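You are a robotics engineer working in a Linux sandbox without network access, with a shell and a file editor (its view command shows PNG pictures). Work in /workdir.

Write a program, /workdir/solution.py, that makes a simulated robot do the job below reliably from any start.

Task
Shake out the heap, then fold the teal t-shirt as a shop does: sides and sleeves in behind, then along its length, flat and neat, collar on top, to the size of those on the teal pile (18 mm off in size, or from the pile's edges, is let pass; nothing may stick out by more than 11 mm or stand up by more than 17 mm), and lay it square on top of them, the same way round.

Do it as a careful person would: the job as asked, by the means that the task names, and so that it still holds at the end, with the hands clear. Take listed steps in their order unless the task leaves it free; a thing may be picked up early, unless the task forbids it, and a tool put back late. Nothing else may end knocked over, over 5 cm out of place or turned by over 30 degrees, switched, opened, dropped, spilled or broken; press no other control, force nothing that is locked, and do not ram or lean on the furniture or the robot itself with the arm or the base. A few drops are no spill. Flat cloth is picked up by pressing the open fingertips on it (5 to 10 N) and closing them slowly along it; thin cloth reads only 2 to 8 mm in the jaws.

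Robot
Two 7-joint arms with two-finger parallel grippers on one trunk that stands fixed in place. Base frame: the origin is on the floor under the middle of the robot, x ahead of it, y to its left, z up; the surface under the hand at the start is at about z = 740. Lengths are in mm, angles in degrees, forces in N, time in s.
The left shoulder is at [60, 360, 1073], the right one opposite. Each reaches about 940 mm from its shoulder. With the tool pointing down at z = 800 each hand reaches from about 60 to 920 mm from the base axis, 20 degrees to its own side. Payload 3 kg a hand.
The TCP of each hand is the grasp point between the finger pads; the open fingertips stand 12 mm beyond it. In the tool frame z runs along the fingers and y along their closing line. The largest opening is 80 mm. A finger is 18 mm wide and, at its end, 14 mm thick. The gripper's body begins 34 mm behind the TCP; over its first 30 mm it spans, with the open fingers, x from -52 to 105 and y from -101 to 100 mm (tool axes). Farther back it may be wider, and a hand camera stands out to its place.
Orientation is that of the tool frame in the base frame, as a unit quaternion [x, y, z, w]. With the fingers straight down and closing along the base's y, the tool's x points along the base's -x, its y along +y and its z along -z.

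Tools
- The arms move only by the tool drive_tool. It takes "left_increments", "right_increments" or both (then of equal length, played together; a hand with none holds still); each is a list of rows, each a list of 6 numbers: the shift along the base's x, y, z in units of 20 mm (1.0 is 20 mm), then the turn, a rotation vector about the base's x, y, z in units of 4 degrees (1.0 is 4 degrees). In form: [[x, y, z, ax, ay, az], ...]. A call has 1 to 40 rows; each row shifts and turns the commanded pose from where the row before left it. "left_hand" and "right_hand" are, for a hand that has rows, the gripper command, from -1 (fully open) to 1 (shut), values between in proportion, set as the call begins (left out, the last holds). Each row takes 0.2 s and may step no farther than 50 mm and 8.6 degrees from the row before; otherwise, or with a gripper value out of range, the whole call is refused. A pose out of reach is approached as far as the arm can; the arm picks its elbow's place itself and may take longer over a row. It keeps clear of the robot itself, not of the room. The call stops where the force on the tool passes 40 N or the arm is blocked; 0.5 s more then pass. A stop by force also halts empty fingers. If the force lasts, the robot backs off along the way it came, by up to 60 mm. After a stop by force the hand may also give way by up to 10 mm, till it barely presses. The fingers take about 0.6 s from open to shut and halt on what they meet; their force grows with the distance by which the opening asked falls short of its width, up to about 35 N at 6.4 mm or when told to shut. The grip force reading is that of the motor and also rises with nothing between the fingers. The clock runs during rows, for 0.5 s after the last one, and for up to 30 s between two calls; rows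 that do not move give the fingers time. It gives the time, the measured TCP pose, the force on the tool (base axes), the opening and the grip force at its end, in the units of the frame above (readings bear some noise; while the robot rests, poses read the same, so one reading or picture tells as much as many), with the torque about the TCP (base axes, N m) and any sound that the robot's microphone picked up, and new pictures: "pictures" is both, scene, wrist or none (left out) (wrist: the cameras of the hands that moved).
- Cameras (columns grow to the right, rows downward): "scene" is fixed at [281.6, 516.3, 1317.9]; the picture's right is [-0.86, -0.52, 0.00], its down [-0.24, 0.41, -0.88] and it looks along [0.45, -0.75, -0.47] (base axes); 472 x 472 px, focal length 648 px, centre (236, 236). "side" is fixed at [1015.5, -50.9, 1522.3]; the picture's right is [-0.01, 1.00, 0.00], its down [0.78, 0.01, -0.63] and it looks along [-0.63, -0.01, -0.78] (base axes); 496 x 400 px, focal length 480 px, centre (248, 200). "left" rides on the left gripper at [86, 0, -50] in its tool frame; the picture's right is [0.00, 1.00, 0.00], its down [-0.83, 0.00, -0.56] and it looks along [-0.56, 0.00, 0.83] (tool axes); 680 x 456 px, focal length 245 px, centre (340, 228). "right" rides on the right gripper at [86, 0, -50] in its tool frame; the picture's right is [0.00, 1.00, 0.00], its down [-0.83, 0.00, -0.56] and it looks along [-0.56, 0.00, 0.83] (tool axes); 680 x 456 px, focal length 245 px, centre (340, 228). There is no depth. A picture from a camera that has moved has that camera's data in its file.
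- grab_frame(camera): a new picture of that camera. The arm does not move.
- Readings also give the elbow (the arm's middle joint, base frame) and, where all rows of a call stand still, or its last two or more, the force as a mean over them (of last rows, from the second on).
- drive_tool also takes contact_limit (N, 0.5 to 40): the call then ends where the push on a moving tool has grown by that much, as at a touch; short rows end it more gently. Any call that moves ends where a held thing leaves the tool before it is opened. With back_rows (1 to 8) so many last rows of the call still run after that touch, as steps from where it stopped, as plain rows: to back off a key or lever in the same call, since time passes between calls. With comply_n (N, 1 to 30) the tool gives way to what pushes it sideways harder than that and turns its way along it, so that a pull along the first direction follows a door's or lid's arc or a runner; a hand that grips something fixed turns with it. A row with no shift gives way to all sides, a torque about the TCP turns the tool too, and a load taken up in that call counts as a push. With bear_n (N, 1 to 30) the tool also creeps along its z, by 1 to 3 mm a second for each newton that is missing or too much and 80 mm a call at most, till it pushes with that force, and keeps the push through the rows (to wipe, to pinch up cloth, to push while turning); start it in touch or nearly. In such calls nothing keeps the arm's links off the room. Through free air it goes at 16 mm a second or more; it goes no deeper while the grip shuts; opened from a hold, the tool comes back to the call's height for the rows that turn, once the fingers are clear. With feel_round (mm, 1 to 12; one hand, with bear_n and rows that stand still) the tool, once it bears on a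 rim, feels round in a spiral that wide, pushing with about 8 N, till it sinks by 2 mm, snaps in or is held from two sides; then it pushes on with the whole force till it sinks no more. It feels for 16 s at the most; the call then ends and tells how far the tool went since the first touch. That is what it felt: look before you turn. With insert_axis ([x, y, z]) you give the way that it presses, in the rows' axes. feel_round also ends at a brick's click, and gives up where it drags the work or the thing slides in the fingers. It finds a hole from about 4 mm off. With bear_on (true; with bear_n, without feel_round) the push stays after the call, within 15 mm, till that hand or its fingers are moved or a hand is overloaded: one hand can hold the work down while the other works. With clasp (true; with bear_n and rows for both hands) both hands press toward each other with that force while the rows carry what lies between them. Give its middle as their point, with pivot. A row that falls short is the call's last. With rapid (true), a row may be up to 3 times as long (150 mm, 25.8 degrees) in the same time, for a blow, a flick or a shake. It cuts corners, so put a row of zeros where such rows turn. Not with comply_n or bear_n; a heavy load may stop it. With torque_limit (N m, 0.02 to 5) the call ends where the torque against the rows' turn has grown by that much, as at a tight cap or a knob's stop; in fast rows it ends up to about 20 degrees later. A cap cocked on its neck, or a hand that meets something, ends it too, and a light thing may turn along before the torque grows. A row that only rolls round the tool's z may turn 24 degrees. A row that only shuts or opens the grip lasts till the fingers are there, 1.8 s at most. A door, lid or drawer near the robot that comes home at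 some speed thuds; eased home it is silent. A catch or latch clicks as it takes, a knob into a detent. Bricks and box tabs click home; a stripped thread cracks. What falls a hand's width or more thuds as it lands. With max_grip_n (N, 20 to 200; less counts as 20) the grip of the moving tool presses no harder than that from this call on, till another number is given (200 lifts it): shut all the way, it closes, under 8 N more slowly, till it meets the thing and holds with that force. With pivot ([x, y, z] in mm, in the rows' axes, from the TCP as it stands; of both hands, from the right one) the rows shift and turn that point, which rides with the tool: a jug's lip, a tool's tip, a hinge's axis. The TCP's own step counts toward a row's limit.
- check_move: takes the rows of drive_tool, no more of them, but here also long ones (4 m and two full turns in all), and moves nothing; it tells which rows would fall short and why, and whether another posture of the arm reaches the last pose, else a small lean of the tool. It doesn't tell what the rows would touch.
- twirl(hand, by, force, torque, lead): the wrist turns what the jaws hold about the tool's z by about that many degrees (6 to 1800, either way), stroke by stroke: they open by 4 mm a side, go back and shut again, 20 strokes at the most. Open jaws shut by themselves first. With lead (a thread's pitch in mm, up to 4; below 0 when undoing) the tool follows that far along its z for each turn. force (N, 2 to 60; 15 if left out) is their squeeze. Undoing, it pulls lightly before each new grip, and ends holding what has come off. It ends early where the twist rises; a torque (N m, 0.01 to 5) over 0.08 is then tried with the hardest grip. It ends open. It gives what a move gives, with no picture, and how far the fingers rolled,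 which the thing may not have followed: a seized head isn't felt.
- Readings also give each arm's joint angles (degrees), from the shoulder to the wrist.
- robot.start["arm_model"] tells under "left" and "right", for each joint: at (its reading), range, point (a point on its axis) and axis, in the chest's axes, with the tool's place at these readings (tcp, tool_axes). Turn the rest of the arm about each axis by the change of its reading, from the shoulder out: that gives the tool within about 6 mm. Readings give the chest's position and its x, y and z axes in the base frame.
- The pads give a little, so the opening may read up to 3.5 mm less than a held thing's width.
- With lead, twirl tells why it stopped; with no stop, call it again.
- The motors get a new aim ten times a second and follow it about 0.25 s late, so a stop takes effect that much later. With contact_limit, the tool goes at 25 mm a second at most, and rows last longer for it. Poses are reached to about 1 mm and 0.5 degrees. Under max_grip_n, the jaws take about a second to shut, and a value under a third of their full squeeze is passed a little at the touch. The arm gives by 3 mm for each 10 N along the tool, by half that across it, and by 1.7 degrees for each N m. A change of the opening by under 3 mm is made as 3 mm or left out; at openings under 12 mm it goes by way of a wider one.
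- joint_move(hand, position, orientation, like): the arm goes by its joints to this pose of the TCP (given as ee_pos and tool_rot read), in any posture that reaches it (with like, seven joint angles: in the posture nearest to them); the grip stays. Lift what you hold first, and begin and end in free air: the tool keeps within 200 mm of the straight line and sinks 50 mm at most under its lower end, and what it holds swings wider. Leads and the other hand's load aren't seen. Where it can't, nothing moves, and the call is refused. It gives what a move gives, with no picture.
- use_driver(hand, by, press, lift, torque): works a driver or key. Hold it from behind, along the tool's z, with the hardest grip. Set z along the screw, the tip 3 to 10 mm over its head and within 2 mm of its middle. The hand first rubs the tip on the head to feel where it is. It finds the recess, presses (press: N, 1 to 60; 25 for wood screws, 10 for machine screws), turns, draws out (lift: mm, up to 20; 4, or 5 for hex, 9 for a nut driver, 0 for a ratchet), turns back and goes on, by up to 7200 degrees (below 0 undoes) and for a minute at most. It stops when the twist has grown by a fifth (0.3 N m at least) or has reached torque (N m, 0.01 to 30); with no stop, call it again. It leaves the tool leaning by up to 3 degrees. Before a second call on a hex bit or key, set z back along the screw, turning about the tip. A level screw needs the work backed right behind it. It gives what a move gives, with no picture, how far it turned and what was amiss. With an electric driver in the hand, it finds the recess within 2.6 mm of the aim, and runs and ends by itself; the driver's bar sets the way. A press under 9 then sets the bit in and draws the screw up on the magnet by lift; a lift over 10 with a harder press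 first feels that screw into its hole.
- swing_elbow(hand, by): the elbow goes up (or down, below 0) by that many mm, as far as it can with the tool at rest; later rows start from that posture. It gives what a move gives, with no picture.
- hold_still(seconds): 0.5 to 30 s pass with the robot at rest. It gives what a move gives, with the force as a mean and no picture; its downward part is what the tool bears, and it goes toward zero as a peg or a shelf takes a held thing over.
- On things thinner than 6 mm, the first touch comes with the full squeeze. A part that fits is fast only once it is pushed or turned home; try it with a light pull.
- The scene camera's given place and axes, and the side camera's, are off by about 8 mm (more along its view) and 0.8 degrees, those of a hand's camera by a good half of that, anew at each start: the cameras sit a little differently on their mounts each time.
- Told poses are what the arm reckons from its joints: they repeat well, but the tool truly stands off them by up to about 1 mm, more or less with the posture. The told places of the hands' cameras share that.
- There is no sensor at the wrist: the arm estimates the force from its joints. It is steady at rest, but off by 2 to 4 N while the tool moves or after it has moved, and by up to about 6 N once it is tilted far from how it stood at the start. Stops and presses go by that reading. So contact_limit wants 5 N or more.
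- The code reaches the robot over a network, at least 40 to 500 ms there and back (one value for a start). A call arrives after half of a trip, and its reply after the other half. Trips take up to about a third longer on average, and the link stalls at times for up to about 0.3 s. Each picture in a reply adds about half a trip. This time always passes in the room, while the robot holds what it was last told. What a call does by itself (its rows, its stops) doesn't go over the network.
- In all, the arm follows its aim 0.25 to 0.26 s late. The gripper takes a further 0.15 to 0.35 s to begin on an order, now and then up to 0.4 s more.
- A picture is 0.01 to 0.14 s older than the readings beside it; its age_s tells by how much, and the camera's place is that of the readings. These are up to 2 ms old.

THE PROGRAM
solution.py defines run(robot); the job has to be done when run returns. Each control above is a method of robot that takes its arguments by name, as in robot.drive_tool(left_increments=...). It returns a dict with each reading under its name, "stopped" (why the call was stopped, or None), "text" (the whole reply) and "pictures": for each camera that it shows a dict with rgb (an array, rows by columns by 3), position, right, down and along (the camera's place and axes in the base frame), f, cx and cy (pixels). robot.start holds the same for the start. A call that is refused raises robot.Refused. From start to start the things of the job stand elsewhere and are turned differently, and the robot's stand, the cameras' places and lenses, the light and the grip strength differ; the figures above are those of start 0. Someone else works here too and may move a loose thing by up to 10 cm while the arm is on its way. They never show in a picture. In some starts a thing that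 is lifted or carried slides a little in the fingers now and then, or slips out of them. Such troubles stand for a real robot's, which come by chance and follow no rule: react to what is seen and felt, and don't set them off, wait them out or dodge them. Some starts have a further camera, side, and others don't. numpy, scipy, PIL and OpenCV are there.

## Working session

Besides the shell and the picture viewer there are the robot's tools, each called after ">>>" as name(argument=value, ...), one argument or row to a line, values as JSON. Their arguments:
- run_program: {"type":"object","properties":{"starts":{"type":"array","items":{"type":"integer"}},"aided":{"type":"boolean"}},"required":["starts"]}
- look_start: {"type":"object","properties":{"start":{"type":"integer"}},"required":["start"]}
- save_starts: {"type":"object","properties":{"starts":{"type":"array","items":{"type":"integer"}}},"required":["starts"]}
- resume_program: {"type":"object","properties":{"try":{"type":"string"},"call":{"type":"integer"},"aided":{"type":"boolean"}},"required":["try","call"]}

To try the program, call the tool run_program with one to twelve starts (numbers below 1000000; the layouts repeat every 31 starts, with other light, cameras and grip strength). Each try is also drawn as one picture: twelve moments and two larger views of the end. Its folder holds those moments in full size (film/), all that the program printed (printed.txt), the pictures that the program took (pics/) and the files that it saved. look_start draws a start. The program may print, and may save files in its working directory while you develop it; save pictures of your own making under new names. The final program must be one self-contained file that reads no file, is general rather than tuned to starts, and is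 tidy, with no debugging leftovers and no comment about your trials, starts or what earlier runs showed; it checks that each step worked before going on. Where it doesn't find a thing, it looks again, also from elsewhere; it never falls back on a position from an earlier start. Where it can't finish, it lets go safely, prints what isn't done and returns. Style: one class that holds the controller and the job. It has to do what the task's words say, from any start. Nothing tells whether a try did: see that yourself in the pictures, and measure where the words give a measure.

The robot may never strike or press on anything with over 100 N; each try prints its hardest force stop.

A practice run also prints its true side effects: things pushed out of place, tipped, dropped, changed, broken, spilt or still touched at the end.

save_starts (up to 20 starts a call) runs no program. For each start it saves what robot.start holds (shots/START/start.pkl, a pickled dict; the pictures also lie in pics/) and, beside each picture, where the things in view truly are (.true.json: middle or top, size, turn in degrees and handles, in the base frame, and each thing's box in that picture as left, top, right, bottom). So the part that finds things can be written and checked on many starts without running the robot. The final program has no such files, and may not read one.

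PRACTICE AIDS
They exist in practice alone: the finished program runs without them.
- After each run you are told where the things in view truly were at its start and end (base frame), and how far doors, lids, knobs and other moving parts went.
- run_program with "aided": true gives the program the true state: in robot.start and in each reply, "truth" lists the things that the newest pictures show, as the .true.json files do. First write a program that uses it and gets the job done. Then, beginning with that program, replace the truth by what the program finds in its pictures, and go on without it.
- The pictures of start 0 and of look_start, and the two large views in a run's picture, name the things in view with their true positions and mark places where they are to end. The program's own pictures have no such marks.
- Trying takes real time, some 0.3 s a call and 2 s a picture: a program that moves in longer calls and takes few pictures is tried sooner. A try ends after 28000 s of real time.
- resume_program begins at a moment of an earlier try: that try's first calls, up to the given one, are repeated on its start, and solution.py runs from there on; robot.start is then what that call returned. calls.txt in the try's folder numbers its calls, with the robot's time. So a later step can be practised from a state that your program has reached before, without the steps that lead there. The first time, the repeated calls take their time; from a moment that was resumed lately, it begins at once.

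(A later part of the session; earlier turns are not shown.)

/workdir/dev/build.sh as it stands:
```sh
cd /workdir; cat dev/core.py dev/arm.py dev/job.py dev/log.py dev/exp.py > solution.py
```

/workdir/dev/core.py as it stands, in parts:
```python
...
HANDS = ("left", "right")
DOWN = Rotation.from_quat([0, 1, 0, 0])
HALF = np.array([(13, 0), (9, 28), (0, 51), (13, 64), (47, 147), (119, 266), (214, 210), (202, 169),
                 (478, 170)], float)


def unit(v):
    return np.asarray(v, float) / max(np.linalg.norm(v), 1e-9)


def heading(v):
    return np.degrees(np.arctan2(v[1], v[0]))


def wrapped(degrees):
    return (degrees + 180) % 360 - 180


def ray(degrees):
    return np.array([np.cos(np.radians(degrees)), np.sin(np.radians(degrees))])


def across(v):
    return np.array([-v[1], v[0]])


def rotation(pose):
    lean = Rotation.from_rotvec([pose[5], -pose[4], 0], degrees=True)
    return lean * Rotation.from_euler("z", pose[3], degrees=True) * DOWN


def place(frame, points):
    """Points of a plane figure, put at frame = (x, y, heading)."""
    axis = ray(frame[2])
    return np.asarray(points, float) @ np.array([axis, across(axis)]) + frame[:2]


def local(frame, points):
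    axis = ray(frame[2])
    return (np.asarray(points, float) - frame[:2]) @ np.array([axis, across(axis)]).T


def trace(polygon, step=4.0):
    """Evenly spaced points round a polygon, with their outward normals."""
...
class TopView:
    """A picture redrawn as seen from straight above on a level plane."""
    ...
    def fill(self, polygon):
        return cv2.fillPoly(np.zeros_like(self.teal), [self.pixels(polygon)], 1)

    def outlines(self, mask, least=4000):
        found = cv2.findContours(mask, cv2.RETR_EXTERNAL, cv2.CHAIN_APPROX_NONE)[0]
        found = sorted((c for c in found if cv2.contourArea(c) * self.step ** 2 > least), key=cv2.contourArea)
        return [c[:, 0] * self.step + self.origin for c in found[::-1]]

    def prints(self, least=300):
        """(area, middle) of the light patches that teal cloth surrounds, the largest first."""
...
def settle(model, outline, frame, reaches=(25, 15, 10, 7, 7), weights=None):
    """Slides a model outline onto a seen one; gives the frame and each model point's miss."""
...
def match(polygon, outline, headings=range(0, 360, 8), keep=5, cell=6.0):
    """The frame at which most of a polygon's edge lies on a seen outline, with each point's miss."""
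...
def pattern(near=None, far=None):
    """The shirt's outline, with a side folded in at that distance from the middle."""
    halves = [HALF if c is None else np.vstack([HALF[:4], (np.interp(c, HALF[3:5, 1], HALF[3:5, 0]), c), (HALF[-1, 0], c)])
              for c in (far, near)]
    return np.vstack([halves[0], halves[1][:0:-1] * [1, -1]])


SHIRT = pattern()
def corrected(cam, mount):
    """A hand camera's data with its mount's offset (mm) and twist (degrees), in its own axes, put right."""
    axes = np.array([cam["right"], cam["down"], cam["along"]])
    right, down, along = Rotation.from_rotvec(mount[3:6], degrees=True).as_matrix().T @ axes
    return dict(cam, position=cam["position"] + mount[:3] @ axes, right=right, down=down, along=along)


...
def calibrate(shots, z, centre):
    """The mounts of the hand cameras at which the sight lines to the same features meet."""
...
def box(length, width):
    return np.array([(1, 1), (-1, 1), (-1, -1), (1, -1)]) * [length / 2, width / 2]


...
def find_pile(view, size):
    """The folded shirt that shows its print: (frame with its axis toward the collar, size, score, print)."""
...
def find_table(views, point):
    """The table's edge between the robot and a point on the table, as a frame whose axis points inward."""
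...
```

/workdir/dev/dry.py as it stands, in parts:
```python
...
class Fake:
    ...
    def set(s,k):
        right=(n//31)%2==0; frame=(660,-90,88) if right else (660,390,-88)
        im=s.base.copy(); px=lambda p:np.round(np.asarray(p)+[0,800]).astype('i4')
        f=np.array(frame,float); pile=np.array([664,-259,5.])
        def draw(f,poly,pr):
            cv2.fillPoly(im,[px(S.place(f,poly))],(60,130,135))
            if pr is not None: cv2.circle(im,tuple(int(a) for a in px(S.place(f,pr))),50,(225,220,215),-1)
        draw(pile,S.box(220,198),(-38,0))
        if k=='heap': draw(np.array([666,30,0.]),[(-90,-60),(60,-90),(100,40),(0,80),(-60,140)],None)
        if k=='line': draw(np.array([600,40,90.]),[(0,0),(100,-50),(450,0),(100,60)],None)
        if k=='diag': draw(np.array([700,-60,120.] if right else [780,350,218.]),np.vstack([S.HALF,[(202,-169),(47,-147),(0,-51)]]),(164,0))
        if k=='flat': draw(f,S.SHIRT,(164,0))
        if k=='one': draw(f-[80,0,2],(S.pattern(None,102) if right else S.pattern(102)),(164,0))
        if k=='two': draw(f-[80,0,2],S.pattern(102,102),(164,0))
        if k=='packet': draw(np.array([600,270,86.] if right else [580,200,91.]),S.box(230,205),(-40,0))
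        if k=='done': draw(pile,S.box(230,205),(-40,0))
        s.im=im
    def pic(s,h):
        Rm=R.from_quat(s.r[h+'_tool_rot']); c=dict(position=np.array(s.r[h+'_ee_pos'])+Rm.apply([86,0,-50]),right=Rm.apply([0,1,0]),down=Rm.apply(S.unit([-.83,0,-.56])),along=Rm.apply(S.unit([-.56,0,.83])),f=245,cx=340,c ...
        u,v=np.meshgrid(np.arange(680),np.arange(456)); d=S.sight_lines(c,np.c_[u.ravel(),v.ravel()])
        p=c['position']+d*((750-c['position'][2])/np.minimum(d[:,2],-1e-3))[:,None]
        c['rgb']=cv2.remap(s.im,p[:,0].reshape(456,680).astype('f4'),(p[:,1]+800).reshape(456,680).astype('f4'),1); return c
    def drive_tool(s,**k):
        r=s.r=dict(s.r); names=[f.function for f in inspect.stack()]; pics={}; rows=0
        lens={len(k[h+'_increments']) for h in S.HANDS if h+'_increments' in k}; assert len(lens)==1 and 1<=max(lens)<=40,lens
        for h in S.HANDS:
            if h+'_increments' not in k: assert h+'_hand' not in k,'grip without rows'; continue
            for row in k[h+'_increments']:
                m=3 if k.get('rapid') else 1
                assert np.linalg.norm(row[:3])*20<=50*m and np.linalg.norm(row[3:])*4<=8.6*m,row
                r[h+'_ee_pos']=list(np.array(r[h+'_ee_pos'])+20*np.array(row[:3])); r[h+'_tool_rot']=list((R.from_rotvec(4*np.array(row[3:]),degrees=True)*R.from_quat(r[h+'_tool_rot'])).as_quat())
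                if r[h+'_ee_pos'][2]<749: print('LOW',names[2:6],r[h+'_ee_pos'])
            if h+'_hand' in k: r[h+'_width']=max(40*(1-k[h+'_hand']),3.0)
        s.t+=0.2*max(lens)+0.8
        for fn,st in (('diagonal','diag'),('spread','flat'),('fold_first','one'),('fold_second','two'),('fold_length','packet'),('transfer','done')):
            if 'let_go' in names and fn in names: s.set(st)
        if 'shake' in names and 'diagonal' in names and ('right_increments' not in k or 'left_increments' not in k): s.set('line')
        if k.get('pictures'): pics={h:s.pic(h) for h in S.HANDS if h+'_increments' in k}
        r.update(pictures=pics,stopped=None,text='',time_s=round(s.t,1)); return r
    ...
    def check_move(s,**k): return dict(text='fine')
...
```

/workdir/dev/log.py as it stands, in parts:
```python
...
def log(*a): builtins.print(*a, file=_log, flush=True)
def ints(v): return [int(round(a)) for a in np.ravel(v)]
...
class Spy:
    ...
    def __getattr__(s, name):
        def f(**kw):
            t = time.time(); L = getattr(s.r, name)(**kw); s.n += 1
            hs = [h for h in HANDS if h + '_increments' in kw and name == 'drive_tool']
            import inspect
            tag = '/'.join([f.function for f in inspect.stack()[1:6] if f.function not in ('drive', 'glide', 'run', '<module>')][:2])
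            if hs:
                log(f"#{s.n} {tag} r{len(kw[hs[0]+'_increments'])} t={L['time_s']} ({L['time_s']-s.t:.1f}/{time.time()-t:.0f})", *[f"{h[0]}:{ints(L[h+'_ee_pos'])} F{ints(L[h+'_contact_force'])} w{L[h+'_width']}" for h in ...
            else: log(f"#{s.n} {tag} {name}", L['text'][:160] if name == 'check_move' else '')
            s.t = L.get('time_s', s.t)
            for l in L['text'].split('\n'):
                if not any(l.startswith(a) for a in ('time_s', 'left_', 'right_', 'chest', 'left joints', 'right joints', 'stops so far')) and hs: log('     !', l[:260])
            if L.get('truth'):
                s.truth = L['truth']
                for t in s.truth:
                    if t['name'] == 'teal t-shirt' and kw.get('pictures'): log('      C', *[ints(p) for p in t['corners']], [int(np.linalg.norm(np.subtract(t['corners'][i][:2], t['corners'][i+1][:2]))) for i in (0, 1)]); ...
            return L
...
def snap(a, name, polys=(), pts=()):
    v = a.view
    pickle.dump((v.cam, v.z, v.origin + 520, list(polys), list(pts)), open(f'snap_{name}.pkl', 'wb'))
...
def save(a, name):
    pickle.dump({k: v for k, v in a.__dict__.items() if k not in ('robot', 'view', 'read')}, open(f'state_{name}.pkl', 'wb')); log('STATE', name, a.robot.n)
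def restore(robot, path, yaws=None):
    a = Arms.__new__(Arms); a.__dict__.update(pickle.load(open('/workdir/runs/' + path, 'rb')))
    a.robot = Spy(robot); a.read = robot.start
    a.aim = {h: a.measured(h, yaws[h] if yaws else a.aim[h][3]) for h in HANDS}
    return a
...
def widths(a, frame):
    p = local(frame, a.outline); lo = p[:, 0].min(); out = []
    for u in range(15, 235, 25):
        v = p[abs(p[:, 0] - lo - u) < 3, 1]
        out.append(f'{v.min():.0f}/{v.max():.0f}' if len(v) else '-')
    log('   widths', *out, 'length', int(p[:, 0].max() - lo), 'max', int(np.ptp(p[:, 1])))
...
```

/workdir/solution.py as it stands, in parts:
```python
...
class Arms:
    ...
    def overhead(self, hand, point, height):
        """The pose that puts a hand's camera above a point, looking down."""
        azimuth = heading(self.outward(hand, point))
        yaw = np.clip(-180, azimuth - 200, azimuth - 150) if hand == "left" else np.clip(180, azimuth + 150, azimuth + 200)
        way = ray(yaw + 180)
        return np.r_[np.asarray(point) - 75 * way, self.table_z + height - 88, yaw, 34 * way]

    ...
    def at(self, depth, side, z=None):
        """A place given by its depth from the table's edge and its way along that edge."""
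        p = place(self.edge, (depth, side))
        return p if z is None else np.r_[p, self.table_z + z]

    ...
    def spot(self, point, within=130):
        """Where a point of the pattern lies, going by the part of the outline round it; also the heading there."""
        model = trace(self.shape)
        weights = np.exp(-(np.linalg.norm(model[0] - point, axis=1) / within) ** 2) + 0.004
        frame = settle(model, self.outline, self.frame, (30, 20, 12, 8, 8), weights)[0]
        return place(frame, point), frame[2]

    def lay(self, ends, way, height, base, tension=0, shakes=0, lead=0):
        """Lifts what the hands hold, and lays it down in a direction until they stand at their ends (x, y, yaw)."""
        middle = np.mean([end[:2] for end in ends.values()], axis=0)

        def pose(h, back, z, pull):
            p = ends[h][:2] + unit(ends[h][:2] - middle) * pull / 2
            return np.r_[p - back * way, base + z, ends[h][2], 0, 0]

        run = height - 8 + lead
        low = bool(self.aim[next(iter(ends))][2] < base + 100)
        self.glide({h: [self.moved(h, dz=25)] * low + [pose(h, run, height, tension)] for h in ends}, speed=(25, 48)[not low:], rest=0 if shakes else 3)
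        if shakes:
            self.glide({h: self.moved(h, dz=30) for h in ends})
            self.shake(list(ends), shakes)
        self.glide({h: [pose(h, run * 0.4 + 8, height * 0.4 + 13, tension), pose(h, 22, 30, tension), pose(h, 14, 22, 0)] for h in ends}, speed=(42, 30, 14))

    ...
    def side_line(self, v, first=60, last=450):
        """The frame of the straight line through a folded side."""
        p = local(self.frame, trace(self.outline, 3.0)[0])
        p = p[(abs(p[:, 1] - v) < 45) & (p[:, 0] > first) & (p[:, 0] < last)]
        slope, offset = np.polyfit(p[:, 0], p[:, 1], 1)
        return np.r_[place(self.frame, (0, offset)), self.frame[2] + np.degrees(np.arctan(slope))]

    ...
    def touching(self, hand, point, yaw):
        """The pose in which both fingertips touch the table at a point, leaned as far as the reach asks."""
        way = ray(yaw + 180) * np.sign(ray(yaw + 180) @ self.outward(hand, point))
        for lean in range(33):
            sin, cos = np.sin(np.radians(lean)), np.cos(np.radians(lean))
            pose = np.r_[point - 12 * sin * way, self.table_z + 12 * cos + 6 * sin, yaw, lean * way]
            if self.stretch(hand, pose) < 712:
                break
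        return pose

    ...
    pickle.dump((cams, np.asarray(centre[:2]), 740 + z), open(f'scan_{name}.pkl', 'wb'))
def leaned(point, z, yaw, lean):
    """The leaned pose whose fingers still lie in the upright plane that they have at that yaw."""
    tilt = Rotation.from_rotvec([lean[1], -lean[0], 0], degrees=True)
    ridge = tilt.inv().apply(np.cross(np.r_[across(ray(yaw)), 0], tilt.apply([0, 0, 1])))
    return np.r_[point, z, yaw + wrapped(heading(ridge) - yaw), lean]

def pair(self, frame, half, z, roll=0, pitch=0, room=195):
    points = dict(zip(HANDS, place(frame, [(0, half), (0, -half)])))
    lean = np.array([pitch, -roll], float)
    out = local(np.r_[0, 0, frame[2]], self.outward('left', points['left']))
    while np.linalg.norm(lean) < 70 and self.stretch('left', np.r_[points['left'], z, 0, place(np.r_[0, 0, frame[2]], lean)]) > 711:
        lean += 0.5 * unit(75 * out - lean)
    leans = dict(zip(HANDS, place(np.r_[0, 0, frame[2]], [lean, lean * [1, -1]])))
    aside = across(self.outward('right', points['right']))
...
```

```bash
cd /workdir; cp dev/job.py dev/job_014.py; cp dev/arm.py dev/arm_014.py
python3 - <<'EOF'
s=open('dev/core.py').read()
s=s.replace('''def place(frame, points):''','''def leaned(point, z, yaw, lean):
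    """The leaned pose whose fingers stay in the upright plane that they have at that yaw."""
    tilt = Rotation.from_rotvec([lean[1], -lean[0], 0], degrees=True)
    ridge = tilt.inv().apply(np.cross(np.r_[across(ray(yaw)), 0], tilt.apply([0, 0, 1])))
    return np.r_[point, z, yaw + wrapped(heading(ridge) - yaw), lean]


def require(condition, trouble):
    if not condition:
        raise RuntimeError(trouble)


def place(frame, points):''',1)
s=s.replace('''DOWN = Rotation.from_quat([0, 1, 0, 0])
''','''DOWN = Rotation.from_quat([0, 1, 0, 0])
UP = np.array([0, 0, 1, 0, 0, 0])
CREASE = 99
''',1)
open('dev/core.py','w').write(s)
EOF
cat > dev/arm.py <<'EOF'


class ShirtFolder:
    def __init__(self, robot):
        self.robot = robot
        self.read = robot.start
        chest = np.array(robot.start["chest position"])
        self.shoulder = {h: chest + robot.start["arm_model"][h]["point"][0] for h in HANDS}
        self.posture = {h: robot.start[h + "_joint angles"] for h in HANDS}
        self.aim = {h: self.measured(h, 0.0) for h in HANDS}
        self.mount = {h: np.zeros(6) for h in HANDS}
        self.table_z = 740.0
        self.hint = None

    # ---- the arms ----

    def measured(self, hand, near_yaw):
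        turn = Rotation.from_quat(self.read[hand + "_tool_rot"])
        z = turn.apply([0, 0, 1])
        pose = np.r_[self.read[hand + "_ee_pos"], 0, unit(z[:2]) * np.degrees(np.arccos(np.clip(-z[2], -1, 1)))]
        yaw = (rotation(pose).inv() * turn).as_rotvec(degrees=True)[2]
        pose[3] = near_yaw + wrapped(-yaw - near_yaw)
        return pose

    def stretch(self, hand, pose):
        """How far the wrist is from the shoulder."""
        lean = np.radians(np.linalg.norm(pose[4:]))
        z = np.r_[np.sin(lean) * unit(pose[4:]), -np.cos(lean)]
        to = pose[:3] - 207 * z - self.shoulder[hand]
        return np.hypot(to @ z, np.linalg.norm(to - (to @ z) * z) - 88)

    def outward(self, hand, point):
        return unit(np.asarray(point[:2]) - self.shoulder[hand][:2])

    def eased(self, hand, pose):
        """The pose, leaned (and at last drawn in) until the arm reaches it."""
        pose = np.array(pose, float)
        pose[2] = max(pose[2], self.table_z + 10)
        out = self.outward(hand, pose)
        side = 1 if hand == "right" else -1
        pose[3] = heading(out) + side * np.clip(side * (pose[3] - heading(out)), -108, 198)
        while self.stretch(hand, pose) < 235 and pose[4:] @ out > -30:
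            pose[4:] -= 0.5 * out
        while self.stretch(hand, pose) > 713:
            if pose[4:] @ out < 60:
                pose[4:] += 0.25 * out
            else:
                pose[:2] -= 2 * out
        return pose

    @staticmethod
    def increments(track):
        track = np.array(track)
        turns = Rotation.concatenate([rotation(p) for p in track])
        return np.c_[np.diff(track[:, :3], axis=0) / 20, (turns[1:] * turns[:-1].inv()).as_rotvec(degrees=True) / 4]

    def drive(self, rows, grip=None, **options):
        arguments = {h + "_increments": r for h, r in rows.items()}
        arguments.update({h + "_hand": float(np.clip(1 - w / 40, -1, 1)) for h, w in (grip or {}).items()})
        self.read = self.robot.drive_tool(**arguments, **options)
        return self.read

    def tracks(self, paths, speed, rapid):
        """Cuts the hands' paths into equally many rows, each within a row's limits."""
        legs = len(next(iter(paths.values())))
        speeds = np.broadcast_to(speed, legs)
        track = {h: [self.aim[h]] for h in paths}
        for leg in range(legs):
            ends = {h: (track[h][-1], self.eased(h, p[leg])) for h, p in paths.items()}
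            count = max(1, *(int(np.ceil(np.linalg.norm((b - a)[:3]) / speeds[leg] - 1e-6)) for a, b in ends.values()))
            while True:
                part = {h: [a] + [self.eased(h, a + (b - a) * (i + 1) / count) for i in range(count)]
                        for h, (a, b) in ends.items()}
                for h in part:
                    gap = self.eased(h, part[h][0]) - part[h][0]
                    part[h][1:] = [p - gap * (1 - (i + 1) / count) for i, p in enumerate(part[h][1:])]
                steps = np.vstack([self.increments(p) for p in part.values()])
                excess = max(np.linalg.norm(steps[:, 3:], axis=1).max() * 4 / 8.4,
                             np.linalg.norm(steps[:, :3], axis=1).max() * 20 / 49.8) / (3 if rapid else 1)
                if excess <= 1:
                    break
                count = max(count + 1, int(count * min(excess, 2)))
            for h in paths:
                track[h] += part[h][1:]
        return track

    def glide(self, paths, speed=48.0, grip=None, rest=0, rapid=False, pictures="none"):
        """Moves one hand or both, in step, through poses; tells whether they got to the last."""
        track = self.tracks({h: np.atleast_2d(np.array(p, float)) for h, p in paths.items()}, speed, rapid)
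        track = {h: t + t[-1:] * rest for h, t in track.items()}
        total = len(next(iter(track.values()))) - 1
        for first in range(0, total, 40):
            last = min(first + 40, total)
            reply = self.drive({h: self.increments(t[first:last + 1]).tolist() for h, t in track.items()}, grip,
                               rapid=rapid, pictures=pictures if last == total else "none")
            cut = bool(reply["stopped"]) or "out of reach" in reply["text"]
            for h in track:
                now = self.measured(h, track[h][last][3] if not cut else self.nearest(track[h][first:last + 1], h)[3])
                self.aim[h] = now if cut or np.linalg.norm((now - track[h][last])[:3]) > 25 else track[h][last]
            if cut:
                break
        return all(np.linalg.norm(self.aim[h] - t[-1]) < 12 for h, t in track.items())

    def nearest(self, poses, hand):
        return min(poses, key=lambda p: np.linalg.norm(p[:3] - self.read[hand + "_ee_pos"]))

    def travel(self, poses, grip=None, pictures="none"):
        """Takes empty hands through free air, by their joints if the straight way is barred."""
        if self.glide(poses, 100, grip, rest=1, rapid=True, pictures=pictures):
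            return
        for h in sorted(poses, key=lambda h: -abs(poses[h][1])):
            goal = self.eased(h, poses[h])
            if not self.glide({h: goal}, 100, grip, rapid=True):
                self.read = self.robot.joint_move(hand=h, position=goal[:3].tolist(),
                                                  orientation=rotation(goal).as_quat().tolist(), like=self.posture[h])
                self.aim[h] = self.measured(h, goal[3])
        require(self.glide(poses, 100, grip, rest=1, rapid=True, pictures=pictures), "a hand found no way")

    def reaches(self, paths):
        """Whether the arms can go through these poses, as far as the robot itself is in the way."""
        rows = {h + "_increments": self.increments([self.aim[h], *(self.eased(h, p) for p in path)]).tolist()
                for h, path in paths.items()}
        return "fall short" not in self.robot.check_move(**rows)["text"]

    def moved(self, hand, dz):
        return self.aim[hand] + dz * UP
EOF
cat > dev/job.py <<'EOF'

    # ---- hands on cloth ----

    def touching(self, hand, point, yaw):
        """The pose in which both fingertips touch the table at a point, leaned as far as the reach asks."""
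        camera = ray(yaw + 180)
        out = camera @ self.outward(hand, point)
        way = np.sign(out) * camera
        for lean in range(int(min(32 if out > 0 else 15, 7 + 30 * abs(out))) + 1):
            sin, cos = np.sin(np.radians(lean)), np.cos(np.radians(lean))
            pose = np.r_[np.asarray(point) - 12 * sin * way, self.table_z + 12 * cos + 6 * sin, yaw, lean * way]
            if 236 < self.stretch(hand, pose) < 711:
                return pose
        return None

    def grip_pose(self, hand, point, closing, slack):
        """A touching pose that closes along a heading, give or take a slack; None if out of reach."""
        azimuth = heading(self.outward(hand, point))
        side = 1 if hand == "right" else -1
        for off in sorted(np.arange(-slack, slack + 1, 5), key=abs):
            pose = self.touching(hand, point, azimuth + side * ((side * (closing + off - 90 - azimuth) - 22) % 180 + 22))
            if pose is not None:
                return pose
        return None

    def holding(self, *hands):
        return all(0.9 < self.read[h + "_width"] < 25 for h in hands)

    def pinch(self, poses, opening, thick=3.0, force=7):
        """Presses the open fingertips on the cloth and closes them."""
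        require(all(p is not None for p in poses.values()), "the cloth lies out of reach")
        grip = {h: opening for h in poses}
        if any(self.aim[h][2] < p[2] + 110 for h, p in poses.items()):
            self.glide({h: self.moved(h, max(p[2] + 110 - self.aim[h][2], 0)) for h, p in poses.items()}, grip=grip)
        if not self.glide({h: [p + 90 * UP, p + (thick + 25) * UP] for h, p in poses.items()}, (90, 35), grip, 1, True):
            self.travel({h: p + 90 * UP for h, p in poses.items()}, grip)
        require(self.glide({h: p + thick * UP for h, p in poses.items()}, 13), "a hand did not get to the cloth")
        still, shut = {h: [[0] * 6] for h in poses}, {h: 0 for h in poses}
        if self.drive(still, shut, bear_n=force)["stopped"]:
            for _ in range(3):
                if not self.drive(still, shut)["stopped"]:
                    break
            force = 0
        for h in poses:
            self.aim[h] = self.measured(h, self.aim[h][3]) - 0.3 * force * UP
        require(self.holding(*poses), "a pinch came up empty")

    def carry(self, paths, *pace, **options):
        """Moves hands that hold the cloth."""
        arrived = self.glide(paths, *pace, **options)
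        require(self.holding(*paths), "the cloth slipped out of a hand")
        require(arrived, "an arm was stopped on its way")

    def shake(self, hands, times):
        self.carry({h: [self.moved(h, -90), self.aim[h]] * times for h in hands}, 95, rapid=True)

    def let_go(self, hands, opening, rise=90):
        self.drive({h: [[0] * 6] for h in hands}, {h: opening for h in hands})
        self.glide({h: self.moved(h, rise) for h in hands}, 45)

    def put_down(self):
        """Lays what is still held on the table, and takes both hands away."""
        held = [h for h in HANDS if self.holding(h)]
        last = [h for h in held[:1] if self.aim[h][2] > self.table_z + 70 or self.on_pile(self.aim[h][:2], 60)]
        others = [h for h in HANDS if h not in last]
        self.let_go(others, 70, 100)
        self.travel({h: self.park(h) for h in others})
        for h in last:
            yaw, line = self.aim[h][3], self.line
            self.glide({h: [np.r_[self.aim[h][:2], self.table_z + 520, yaw, 0, 0],
                            np.r_[self.at(line, self.start + 150, 520), yaw, 0, 0],
                            np.r_[self.at(line, self.start + 330, 30), yaw, 0, 0]]})
            self.hint = self.aim[h][:2]
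            self.let_go([h], 70)
            self.travel({h: self.park(h)})

    # ---- looking ----

    def camera(self, hand):
        return corrected(self.read["pictures"][hand], self.mount[hand])

    @staticmethod
    def park(hand):
        side = 1 if hand == "left" else -1
        return np.array([500, side * 400, 1020, -side * 130, 0, 0], float)

    def overhead(self, hand, point, height):
        """The pose that puts a hand's camera above a point, looking down."""
        azimuth = heading(self.outward(hand, point))
        yaw = np.clip(-180, azimuth - 200, azimuth - 150) if hand == "left" else np.clip(180, azimuth + 150, azimuth + 200)
        way = ray(yaw + 180)
        return np.r_[np.asarray(point) - 75 * way, self.table_z + height - 88, yaw, 34 * way]

    def look(self, hand, point, height, z=4, park=True):
        poses = {hand: self.overhead(hand, point, height)}
        if park:
            other = HANDS[hand == "left"]
            poses[other] = self.park(other)
        self.travel(poses, {h: 80 for h in poses}, "wrist")
        self.view = TopView(self.camera(hand), self.table_z + z, point)
        return self.view

    def on_pile(self, point, margin):
        return (abs(local(self.pile, point)) < self.pile_size / 2 + margin).all()

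    def shirt_outline(self, view):
        """The outline of the teal cloth that is not the pile, or None."""
        corners = place(self.pile, box(*(self.pile_size + 36)))
        eye = view.cam["position"]
        shadow = [eye[:2] + (corners - eye[:2]) * (eye[2] - view.z) / (eye[2] - z) for z in (self.table_z, self.pile_z)]
        hull = cv2.convexHull(np.vstack(shadow).astype("f4"))[:, 0]
        found = view.outlines(view.teal & (1 - view.fill(hull)), 9000)
        return found[0] if found else None

    def survey(self):
        shots = []
        for left, right in (([560, 250, 1200, 0, -12, 0], [540, -250, 1200, 0, -12, 0]),
                            ([600, 200, 1180, -90, 0, 15], [600, -200, 1180, 90, 0, -15]),
                            ([640, 130, 1000, -180, 20, -15], [600, -220, 1000, 175, 20, 0]),
                            ([600, 200, 1200, -180, 30, 0], [560, -220, 1200, 175, 30, 0])):
            self.travel({"left": np.array(left), "right": np.array(right)}, pictures="wrist")
            shots += [(h, self.read["pictures"][h]) for h in HANDS]
        self.mount = calibrate(shots, self.table_z, (650, -50))
        cams = [corrected(cam, self.mount[h]) for h, cam in shots]
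        self.pile_z = self.table_z + 41
        self.pile, self.pile_size, _, _ = find_pile(TopView(cams[-1], self.pile_z - 11, (650, -200)), (225, 200))
        self.middle = self.shirt_outline(TopView(cams[-2], self.table_z + 10, (650, 0))).mean(0)
        self.edge = find_table([TopView(c, self.table_z, (600, 50), 600, 4) for c in cams[:4] + cams[6:]], self.middle)

    def see_shirt(self, shape, point, height, park=True):
        """Fits a shape to the shirt; gives the share of its edge that fits."""
        view = self.look("left", point, height, park=park)
        self.outline = self.shirt_outline(view)
        require(self.outline is not None, "the shirt is not where it was laid")
        self.shape = shape
        self.frame, miss = match(shape, self.outline)
        self.face_up = any(cv2.pointPolygonTest(self.outline.astype("f4"), tuple(p), False) > 0 for _, p in view.prints())
        self.middle, self.hint = self.outline.mean(0), place(self.frame, (30, 100))
        return np.mean(miss < 10)

    def spot(self, point, within=130):
        """Where a point of the pattern lies, going by the part of the outline round it; also the heading there."""
        model = trace(self.shape)
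        weights = np.exp(-(np.linalg.norm(model[0] - point, axis=1) / within) ** 2) + 0.004
        frame = settle(model, self.outline, self.frame, (30, 20, 12, 8, 8), weights)[0]
        return place(frame, point), frame[2]

    def side_line(self, v):
        """The frame of the straight line through a folded side."""
        p = local(self.frame, trace(self.outline, 3.0)[0])
        p = p[(abs(p[:, 1] - v) < 45) & (p[:, 0] > 60) & (p[:, 0] < 450)]
        slope, offset = np.polyfit(p[:, 0], p[:, 1], 1)
        return np.r_[place(self.frame, (0, offset)), self.frame[2] + np.degrees(np.arctan(slope))]

    # ---- shaking out ----

    def at(self, depth, side, z=None):
        """A place given by its depth from the table's edge and its way along that edge."""
        p = place(self.edge, (depth, side))
        return p if z is None else np.r_[p, self.table_z + z]

    def plan(self):
        self.near = self.edge[:2] @ ray(self.edge[2])
        pile_side = local(self.edge, place(self.pile, box(*self.pile_size)))[:, 1].max()
        self.hem_side = max(pile_side + 55, -130)
        self.depth = max(200, 600 - self.near)
        self.line = self.depth - 50
        self.start = max(self.hem_side + 110, 30)
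        self.work = np.r_[self.at(np.clip(285, 560 - self.near, 675 - self.near), self.hem_side + 478), self.edge[2] - 90]
        self.strip = np.r_[self.at(max(14, 372 - self.near) + CREASE, max(pile_side + 38, -130) + 478), self.edge[2] - 90]

    def take_corner(self):
        """Pinches the shirt by a corner with the left hand, by the hinted one if there is one."""
        for point, height in ((self.middle, 330 if self.hint is None else 470), (place(self.work, (240, 0)), 560)):
            outline = self.shirt_outline(self.look("left", point, height, z=10))
            if outline is not None:
                break
        if outline is None:
            pose = self.grip_pose("left", place(self.pile, (-60, 60)), self.pile[2], 90)
            return self.pinch({"left": pose + (self.pile_z - self.table_z) * UP}, 80, 12)
        self.middle = outline.mean(0)
        found = tips(outline)
        if self.hint is not None:
            found.sort(key=lambda tip: max(np.linalg.norm(tip[1] - self.hint), 50) + 0.5 * tip[0])
        poses = (self.grip_pose("left", tip - 22 * way, heading(way) + 90, 30) for _, tip, way in found
                 if local(self.edge, tip - 22 * way)[0] > 15)
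        self.hint = self.middle + 200 * ray(np.random.uniform(0, 360))
        self.pinch({"left": next((p for p in poses if p is not None), None)}, 80)

    def lay_diagonal(self):
        """Shakes the shirt out by one corner, takes the corner that hangs lowest too, and lays it down by both."""
        yaw, line, start = self.aim["left"][3], self.line, self.start
        self.carry({"left": [self.moved("left", 150), np.r_[self.at(line, start + 50, 560), yaw, 0, 0]]}, 70, rapid=True)
        self.shake(["left"], 1)
        self.carry({"left": [np.r_[self.at(line, start, 490), yaw, 0, 0], np.r_[self.at(line, start + 490, 60), yaw, 0, 0]]})
        outline = self.shirt_outline(self.look("right", self.at(line, start + 70), 330, park=False))
        require(outline is not None, "the shirt's tail is not in sight")
        self.middle = outline.mean(0)
        tip = outline[np.argmax(np.linalg.norm(outline - self.aim["left"][:2], axis=1))]
        way = unit(tip - outline[np.linalg.norm(outline - tip, axis=1) < 45].mean(0))
        self.hint = tip
        require(np.linalg.norm(tip - self.aim["left"][:2]) > 300, "the shirt did not fall open")
        self.pinch({"right": self.grip_pose("right", tip - 18 * way, heading(way) + 90, 45)}, 64)
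        span = min(np.linalg.norm(self.aim["left"][:2] - self.aim["right"][:2]) + 55, 490)
        sides = {"right": self.hem_side + 10, "left": self.hem_side + 10 + span}
        end = self.depth - 150

        def pose(h, depth, z, slack=0):
            return np.r_[self.at(depth, sides[h] - (slack if h == "left" else 0), z), self.aim[h][3], 0, 0]

        self.carry({h: [self.moved(h, 90), pose(h, line + 50, 440)] for h in HANDS}, 60, rapid=True)
        self.shake(HANDS, 2)
        self.carry({h: [pose(h, min(end + 370, 850 - self.near), 350), pose(h, end + 30, 40), pose(h, end, 22, 15)]
                    for h in HANDS})
        self.let_go(["left"], 70)

    def lay(self, ends, way, height, tension, shakes=0, lead=0):
        """Lifts what the hands hold, and lays it down in a direction until they stand at their ends (x, y, yaw)."""
        middle = np.mean([end[:2] for end in ends.values()], axis=0)

        def pose(h, back, z, pull):
            p = ends[h][:2] + unit(ends[h][:2] - middle) * pull / 2
            return np.r_[p - back * way, self.table_z + z, ends[h][2], 0, 0]

        run = height - 8 + lead
        self.carry({h: [self.moved(h, 25), pose(h, run, height + 30 * bool(shakes), tension)] for h in HANDS},
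                   (25, 48), rest=0 if shakes else 3)
        if shakes:
            self.shake(HANDS, shakes)
        self.carry({h: [pose(h, run * 0.4 + 8, height * 0.4 + 13, tension), pose(h, 22, 30, tension), pose(h, 14, 22, 0)]
                    for h in HANDS}, (42, 30, 14))

    def spread(self, side):
        """Takes shoulder and hem of one side, shakes the shirt and lays that side down last, farthest away."""
        held = {"left": np.array([60, 128]), "right": np.array([462, 158])}
        self.pinch({h: self.grip_pose(h, self.spot(held[h] * [1, side])[0], self.frame[2] + 90, 90)
                    for h in HANDS if not self.holding(h)}, 44)
        turn = wrapped(self.work[2] - self.frame[2])
        ends = {h: np.r_[place(self.work, held[h]), self.aim[h][3] + turn] for h in HANDS}
        self.carry({h: self.moved(h, 95) for h in HANDS})
        self.lay(ends, across(ray(self.work[2])), 420, 14, 2, 25)
        self.let_go(HANDS, 50)
        require(self.see_shirt(SHIRT, place(self.work, (240, 0)), 520) > 0.42
                and abs(wrapped(self.frame[2] - self.work[2])) < 30, "the shirt does not lie flat")

    def shake_out(self):
        self.take_corner()
        self.lay_diagonal()
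        fit = self.see_shirt(SHIRT, self.at(self.depth, self.hem_side + 280), 520, park=False)
        self.hint = self.aim["right"][:2]
        require(fit > 0.4 and np.linalg.norm(local(self.frame, self.hint) - (462, 158)) < 80,
                "the hands did not hold a sleeve and the hem")
        self.spread(1)
        if not self.face_up:
            self.spread(-1)
            require(self.face_up, "the shirt does not lie face up")

    # ---- folding ----

    def fold_near_side(self):
        held = {"left": (46, -CREASE), "right": (464, -CREASE)}
        spots = {h: self.spot(held[h]) for h in HANDS}
        self.pinch({h: self.grip_pose(h, point, turn + 90, 20) for h, (point, turn) in spots.items()}, 44)
        ends = {h: np.r_[place(self.strip, held[h]), self.aim[h][3] + wrapped(self.strip[2] - spots[h][1])] for h in HANDS}
        self.lay(ends, -across(ray(self.strip[2])), 385, 20, 1, 30)
        self.let_go(HANDS, 34, 70)
        require(self.see_shirt(pattern(CREASE), place(self.strip, (240, 0)), 470) > 0.8 and self.face_up,
                "the first side did not fold in cleanly")

    def fold_far_side(self):
        line = self.side_line(-CREASE)
        points = {h: place(line, (local(line, self.spot((u, CREASE))[0])[0], 2 * CREASE)) for h, u in zip(HANDS, (46, 464))}
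        way = across(ray(line[2]))
        self.pinch({h: self.grip_pose(h, points[h], heading(way), 20) for h in HANDS}, 44)
        self.lay({h: np.r_[points[h], self.aim[h][3]] for h in HANDS}, way, 191, 20)
        self.let_go(HANDS, 34, 70)
        require(self.see_shirt(pattern(CREASE, CREASE), place(self.strip, (240, 0)), 450) > 0.85 and self.face_up,
                "the second side did not fold in cleanly")

    def pair(self, frame, half, z, roll=0, pitch=0):
        """Both hands to either side of a frame's axis, leaned inward, and leaned so that they reach and have room."""
        points = dict(zip(HANDS, place(frame, [(0, half), (0, -half)])))
        axes = np.r_[0, 0, frame[2]]
        lean, out = np.array([pitch, -roll], float), local(axes, self.outward("left", points["left"]))
        while np.linalg.norm(lean) < 66 and self.stretch("left", np.r_[points["left"], z, 0, place(axes, lean)]) > 711:
            lean += 0.5 * unit(75 * out - lean)
        leans = dict(zip(HANDS, place(axes, [lean, lean * [1, -1]])))
        aside = across(self.outward("right", points["right"]))
        gap = (points["left"] - points["right"] - 3.5 * (leans["left"] - leans["right"])) @ aside
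        leans["left"] -= min(max(self.room - gap, 0) / 3.5, 45) * aside
        return {h: leaned(points[h], z, frame[2] + turn, leans[h]) for h, turn in zip(HANDS, (-90, 90))}

    def follow(self, steps, *pace, **options):
        """Carries the cloth with both hands close together, with more room between the wrists where they meet."""
        while True:
            poses = [self.pair(*step) for step in steps]
            arrived = self.glide({h: [p[h] for p in poses] for h in HANDS}, *pace, **options)
            require(self.holding(*HANDS), "the cloth slipped out of a hand")
            if arrived:
                return
            require(self.room < 300, "an arm was stopped on its way")
            self.room += 25
            gone = np.argmin([np.linalg.norm((p["right"] - self.aim["right"])[:3]) for p in poses])
            steps, pace = steps[gone:], (30,)

    def take_middle(self):
        """Pinches both edges of the strip where it is to be folded; gives the frame there, heading to the collar."""
        axis = (self.side_line(-CREASE) + self.side_line(CREASE)) / 2
        p = local(axis, self.outline)
        u = (p[:, 0].min() + np.median(p[(p[:, 0] > p[:, 0].max() - 30) & (abs(p[:, 1]) < 80), 0])) / 2 - self.SHIFT
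        v = p[abs(p[:, 0] - u) < 20, 1]
        frame, half = np.r_[place(axis, (u, (v.max() + v.min()) / 2)), wrapped(axis[2] + 180)], np.ptp(v) / 2 - self.INSET
        points = dict(zip(HANDS, place(frame, [(0, half), (0, -half)])))
        poses = {h: self.touching(h, points[h], frame[2] + turn) for h, turn in zip(HANDS, (-90, 90))}
        self.pinch({"left": poses["left"]}, 76, 8, 9)
        require(poses["right"] is not None, "the strip lies out of reach")
        for self.room in (225, 250, 275, 300):
            aside = self.pair(frame, half, self.table_z + 50)["left"]
            tight = poses["right"] + np.r_[18 * unit(points["left"] - points["right"]), 0, 0, 0, 0]
            if self.reaches({"left": [aside] * 3, "right": [self.aim["right"], tight + 90 * UP, tight]}):
                break
        self.carry({"left": [self.moved("left", 15), aside]}, 25)
        self.pinch({"right": poses["right"]}, 76, 8, 9)
        self.carry({"right": self.moved("right", 25)}, 25)
        return frame, half

    def over_pile(self, u, v=0):
        return np.r_[place(self.pile, (u, v)), self.pile[2]]

    def fold_onto_pile(self):
        frame, half = self.take_middle()
        z, top, span, roll, pitch = self.table_z, self.pile_z, self.SPAN, 15, self.PITCH
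        clear = frame + np.r_[60 * unit((600, 0) - frame[:2]), -8]
        beside = self.over_pile(20, 200)
        self.follow([(frame, half, z + 60), ((frame + clear) / 2, span + 10, z + 180, 12), (clear, span + 5, z + 290, roll)]
                    + [(clear + (beside - clear) * part, span, top + 275, roll) for part in (0.33, 0.66, 1)]
                    + [(self.over_pile(126), span, top + 275, roll)], 32, rest=3, pictures="wrist")
        self.follow([(self.over_pile(126), span, top + 235, roll), (self.over_pile(0), span, top + 112, roll, pitch / 2),
                     (self.over_pile(-78), span, top + 46, roll, pitch), (self.over_pile(-88), half, top + 30, 0, pitch)],
                    (42, 42, 30, 14))
        self.let_go(HANDS, 44, 80)

    def pat(self):
        path = []
        for u, v in ((55, 24), (55, -24), (0, -24), (0, 24), (-55, 24), (-55, -24), (-103, -24), (-103, 24)):
            pose = self.touching("right", place(self.pile, (u, v)), self.pile[2] + 180) + (self.pile_z - self.table_z) * UP
            path += [pose + dz * UP for dz in (42, 7, 7, 42)]
        self.travel({"right": path[0] + 30 * UP}, {"right": 80})
        self.glide({"right": path}, (45, 18, 18, 42) * 8)

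    def see_stack(self):
        view = self.look("right", place(self.pile, (0, 0)), 430, z=52)
        self.outline = view.outlines(view.teal)[0]

    SHIFT, INSET, SPAN, PITCH = 6, 18, 60, 20

    def run(self):
        self.survey()
        self.plan()
        for _ in range(5):
            try:
                self.shake_out()
                self.fold_near_side()
                self.fold_far_side()
                self.fold_onto_pile()
                self.see_stack()
                self.pat()
                self.see_stack()
                return
            except (RuntimeError, self.robot.Refused) as trouble:
                print(f"Starting over: {trouble}.")
                self.put_down()
EOF
cat >> dev/core.py <<'EOF'


def tips(outline, reach=45):
    """(angle, point, outward direction) of an outline's corners, the sharpest first."""
    points, _ = trace(outline, 3.0)
    k = int(reach / 3)
    found = []
    for i in set(cv2.convexHull(points.astype("f4"), returnPoints=False)[:, 0]):
        a, b = unit(points[i - k] - points[i]), unit(points[(i + k) % len(points)] - points[i])
        found.append((np.degrees(np.arccos(np.clip(a @ b, -1, 1))), points[i], -unit(a + b)))
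    kept = []
    for tip in sorted(found, key=lambda t: t[0]):
        if all(np.linalg.norm(tip[1] - t[1]) > 40 for t in kept):
            kept.append(tip)
    return kept
EOF
python3 - <<'EOF'
s=open('/workdir/dev/log.py').read()
s=s.replace('Arms.__new__(Arms)','Dev.__new__(Dev)')
s=s.replace("if f.function not in ('drive', 'glide', 'run', '<module>')","if f.function not in ('drive', 'glide', 'run', '<module>', 'carry', 'travel', 'w', '_run_code', 'follow')").replace("inspect.stack()[1:6]","inspect.stack(0)[1:9]")
s=s.replace("if t['name'] == 'teal t-shirt' and kw.get('pictures'):","if t['name'] == 'teal t-shirt' and kw.get('pictures', 'none') != 'none' and 'survey' not in tag:")
s+='''
_print = print
def print(*a): log('PRINT', *a); _print(*a)
class Dev(ShirtFolder):
    k = 0
    def shot(a, name, polys=(), pts=()):
        a.k += 1; snap(a, f'{a.k:02d}{name}', polys, pts)
    def plan(a):
        super().plan(); log('pile', a.pile, a.pile_size, 'edge', ints(a.edge), 'work', ints(a.work), 'strip', ints(a.strip))
    def see_shirt(a, shape, *x, **k):
        q = super().see_shirt(shape, *x, **k); name = {len(SHIRT): 'flat', len(pattern(99)): 'one', len(pattern(99, 99)): 'two'}[len(shape)]
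        if name == 'flat' and k: name = 'diag'
        log('fit', name, round(q, 2), ints(a.frame), a.face_up); a.shot(name, [place(a.frame, shape)], [a.aim['right'][:2]]); save(a, f'{a.k:02d}{name}')
        return q
    def see_stack(a):
        r = super().see_stack(); widths(a, a.pile); p = local(a.pile, a.outline); log('STACK', ints(p.min(0)), ints(p.max(0)), r)
        t = a.robot.truth
        if t:
            sh = [x for x in t if x['name'] == 'teal t-shirt']; pl = [x for x in t if x['name'].startswith('folded')]
            if sh: log('   TRUE corners', *[ints(local(a.pile, c[:2])) for c in sh[0]['corners']], 'hem', *[ints(local(a.pile, c[:2])) for c in sh[0]['own_corners'][:2]], 'neck', ints(local(a.pile, sh[0]['neck'][:2])), 'top', sh[0]['top_z'] - 781, 'pile', [(ints(x['centre'][:2]), x['yaw']) for x in pl])
        a.shot('stack', [place(a.pile, box(244, 215))]); save(a, f'{a.k:02d}stack')
        return r
'''
open('/workdir/dev/log.py','w').write(s)
EOF
cat > dev/exp.py <<'EOF'
def run(robot):
    a = Dev(Spy(robot))
    a.run()
EOF
python3 - <<'EOF'
s=open('/workdir/dev/dry.py').read()
s=s.replace("right=(n//31)%2==0;","right=False;").replace("(('diagonal','diag'),('spread','flat'),('fold_first','one'),('fold_second','two'),('fold_length','packet'),('transfer','done'))","(('lay_diagonal','diag'),('spread','flat'),('fold_near_side','one'),('fold_far_side','two'),('fold_onto_pile','done'))").replace("'diagonal' in names and (","'lay_diagonal' in names and (").replace("if k.get('pictures'):","if k.get('pictures','none')!='none':").replace("[780,350,218.]","[779,262,216.]").replace("np.vstack([S.HALF,[(202,-169),(47,-147),(0,-51)]])","np.vstack([S.HALF,[(119,-266),(47,-147),(0,-51)]])").replace("f-[80,0,2]","f-[95,5,2]").replace("102","99")
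open('/workdir/dev/dry.py','w').write(s)
EOF
sh dev/build.sh; time python3 dev/dry.py 0; cut -c1-150 /tmp/dry_start0/log.txt | grep -v "^#" | head -30
```

```text
     ! 
     ! 
     ! 
     ! 
pile [ 661.80867657 -257.82205098    4.94354203] [209.42308931 188.38560731] edge [452, 0, 0] work [675, 378, -90] strip [566, 361, -90]
     ! 
     ! 
     ! 
     ! 
     ! 
     ! 
     ! 
     ! 
     ! 
     ! 
     ! 
     ! 
     ! 
     ! 
     ! 
     ! 
     ! 
fit diag 0.6 [782, 261, 216] True
STATE 01diag 21
     ! 
     ! 
     ! 
     ! 
     ! 
     ! 
real	0m3.924s
user	0m4.500s
sys	0m0.371s
```

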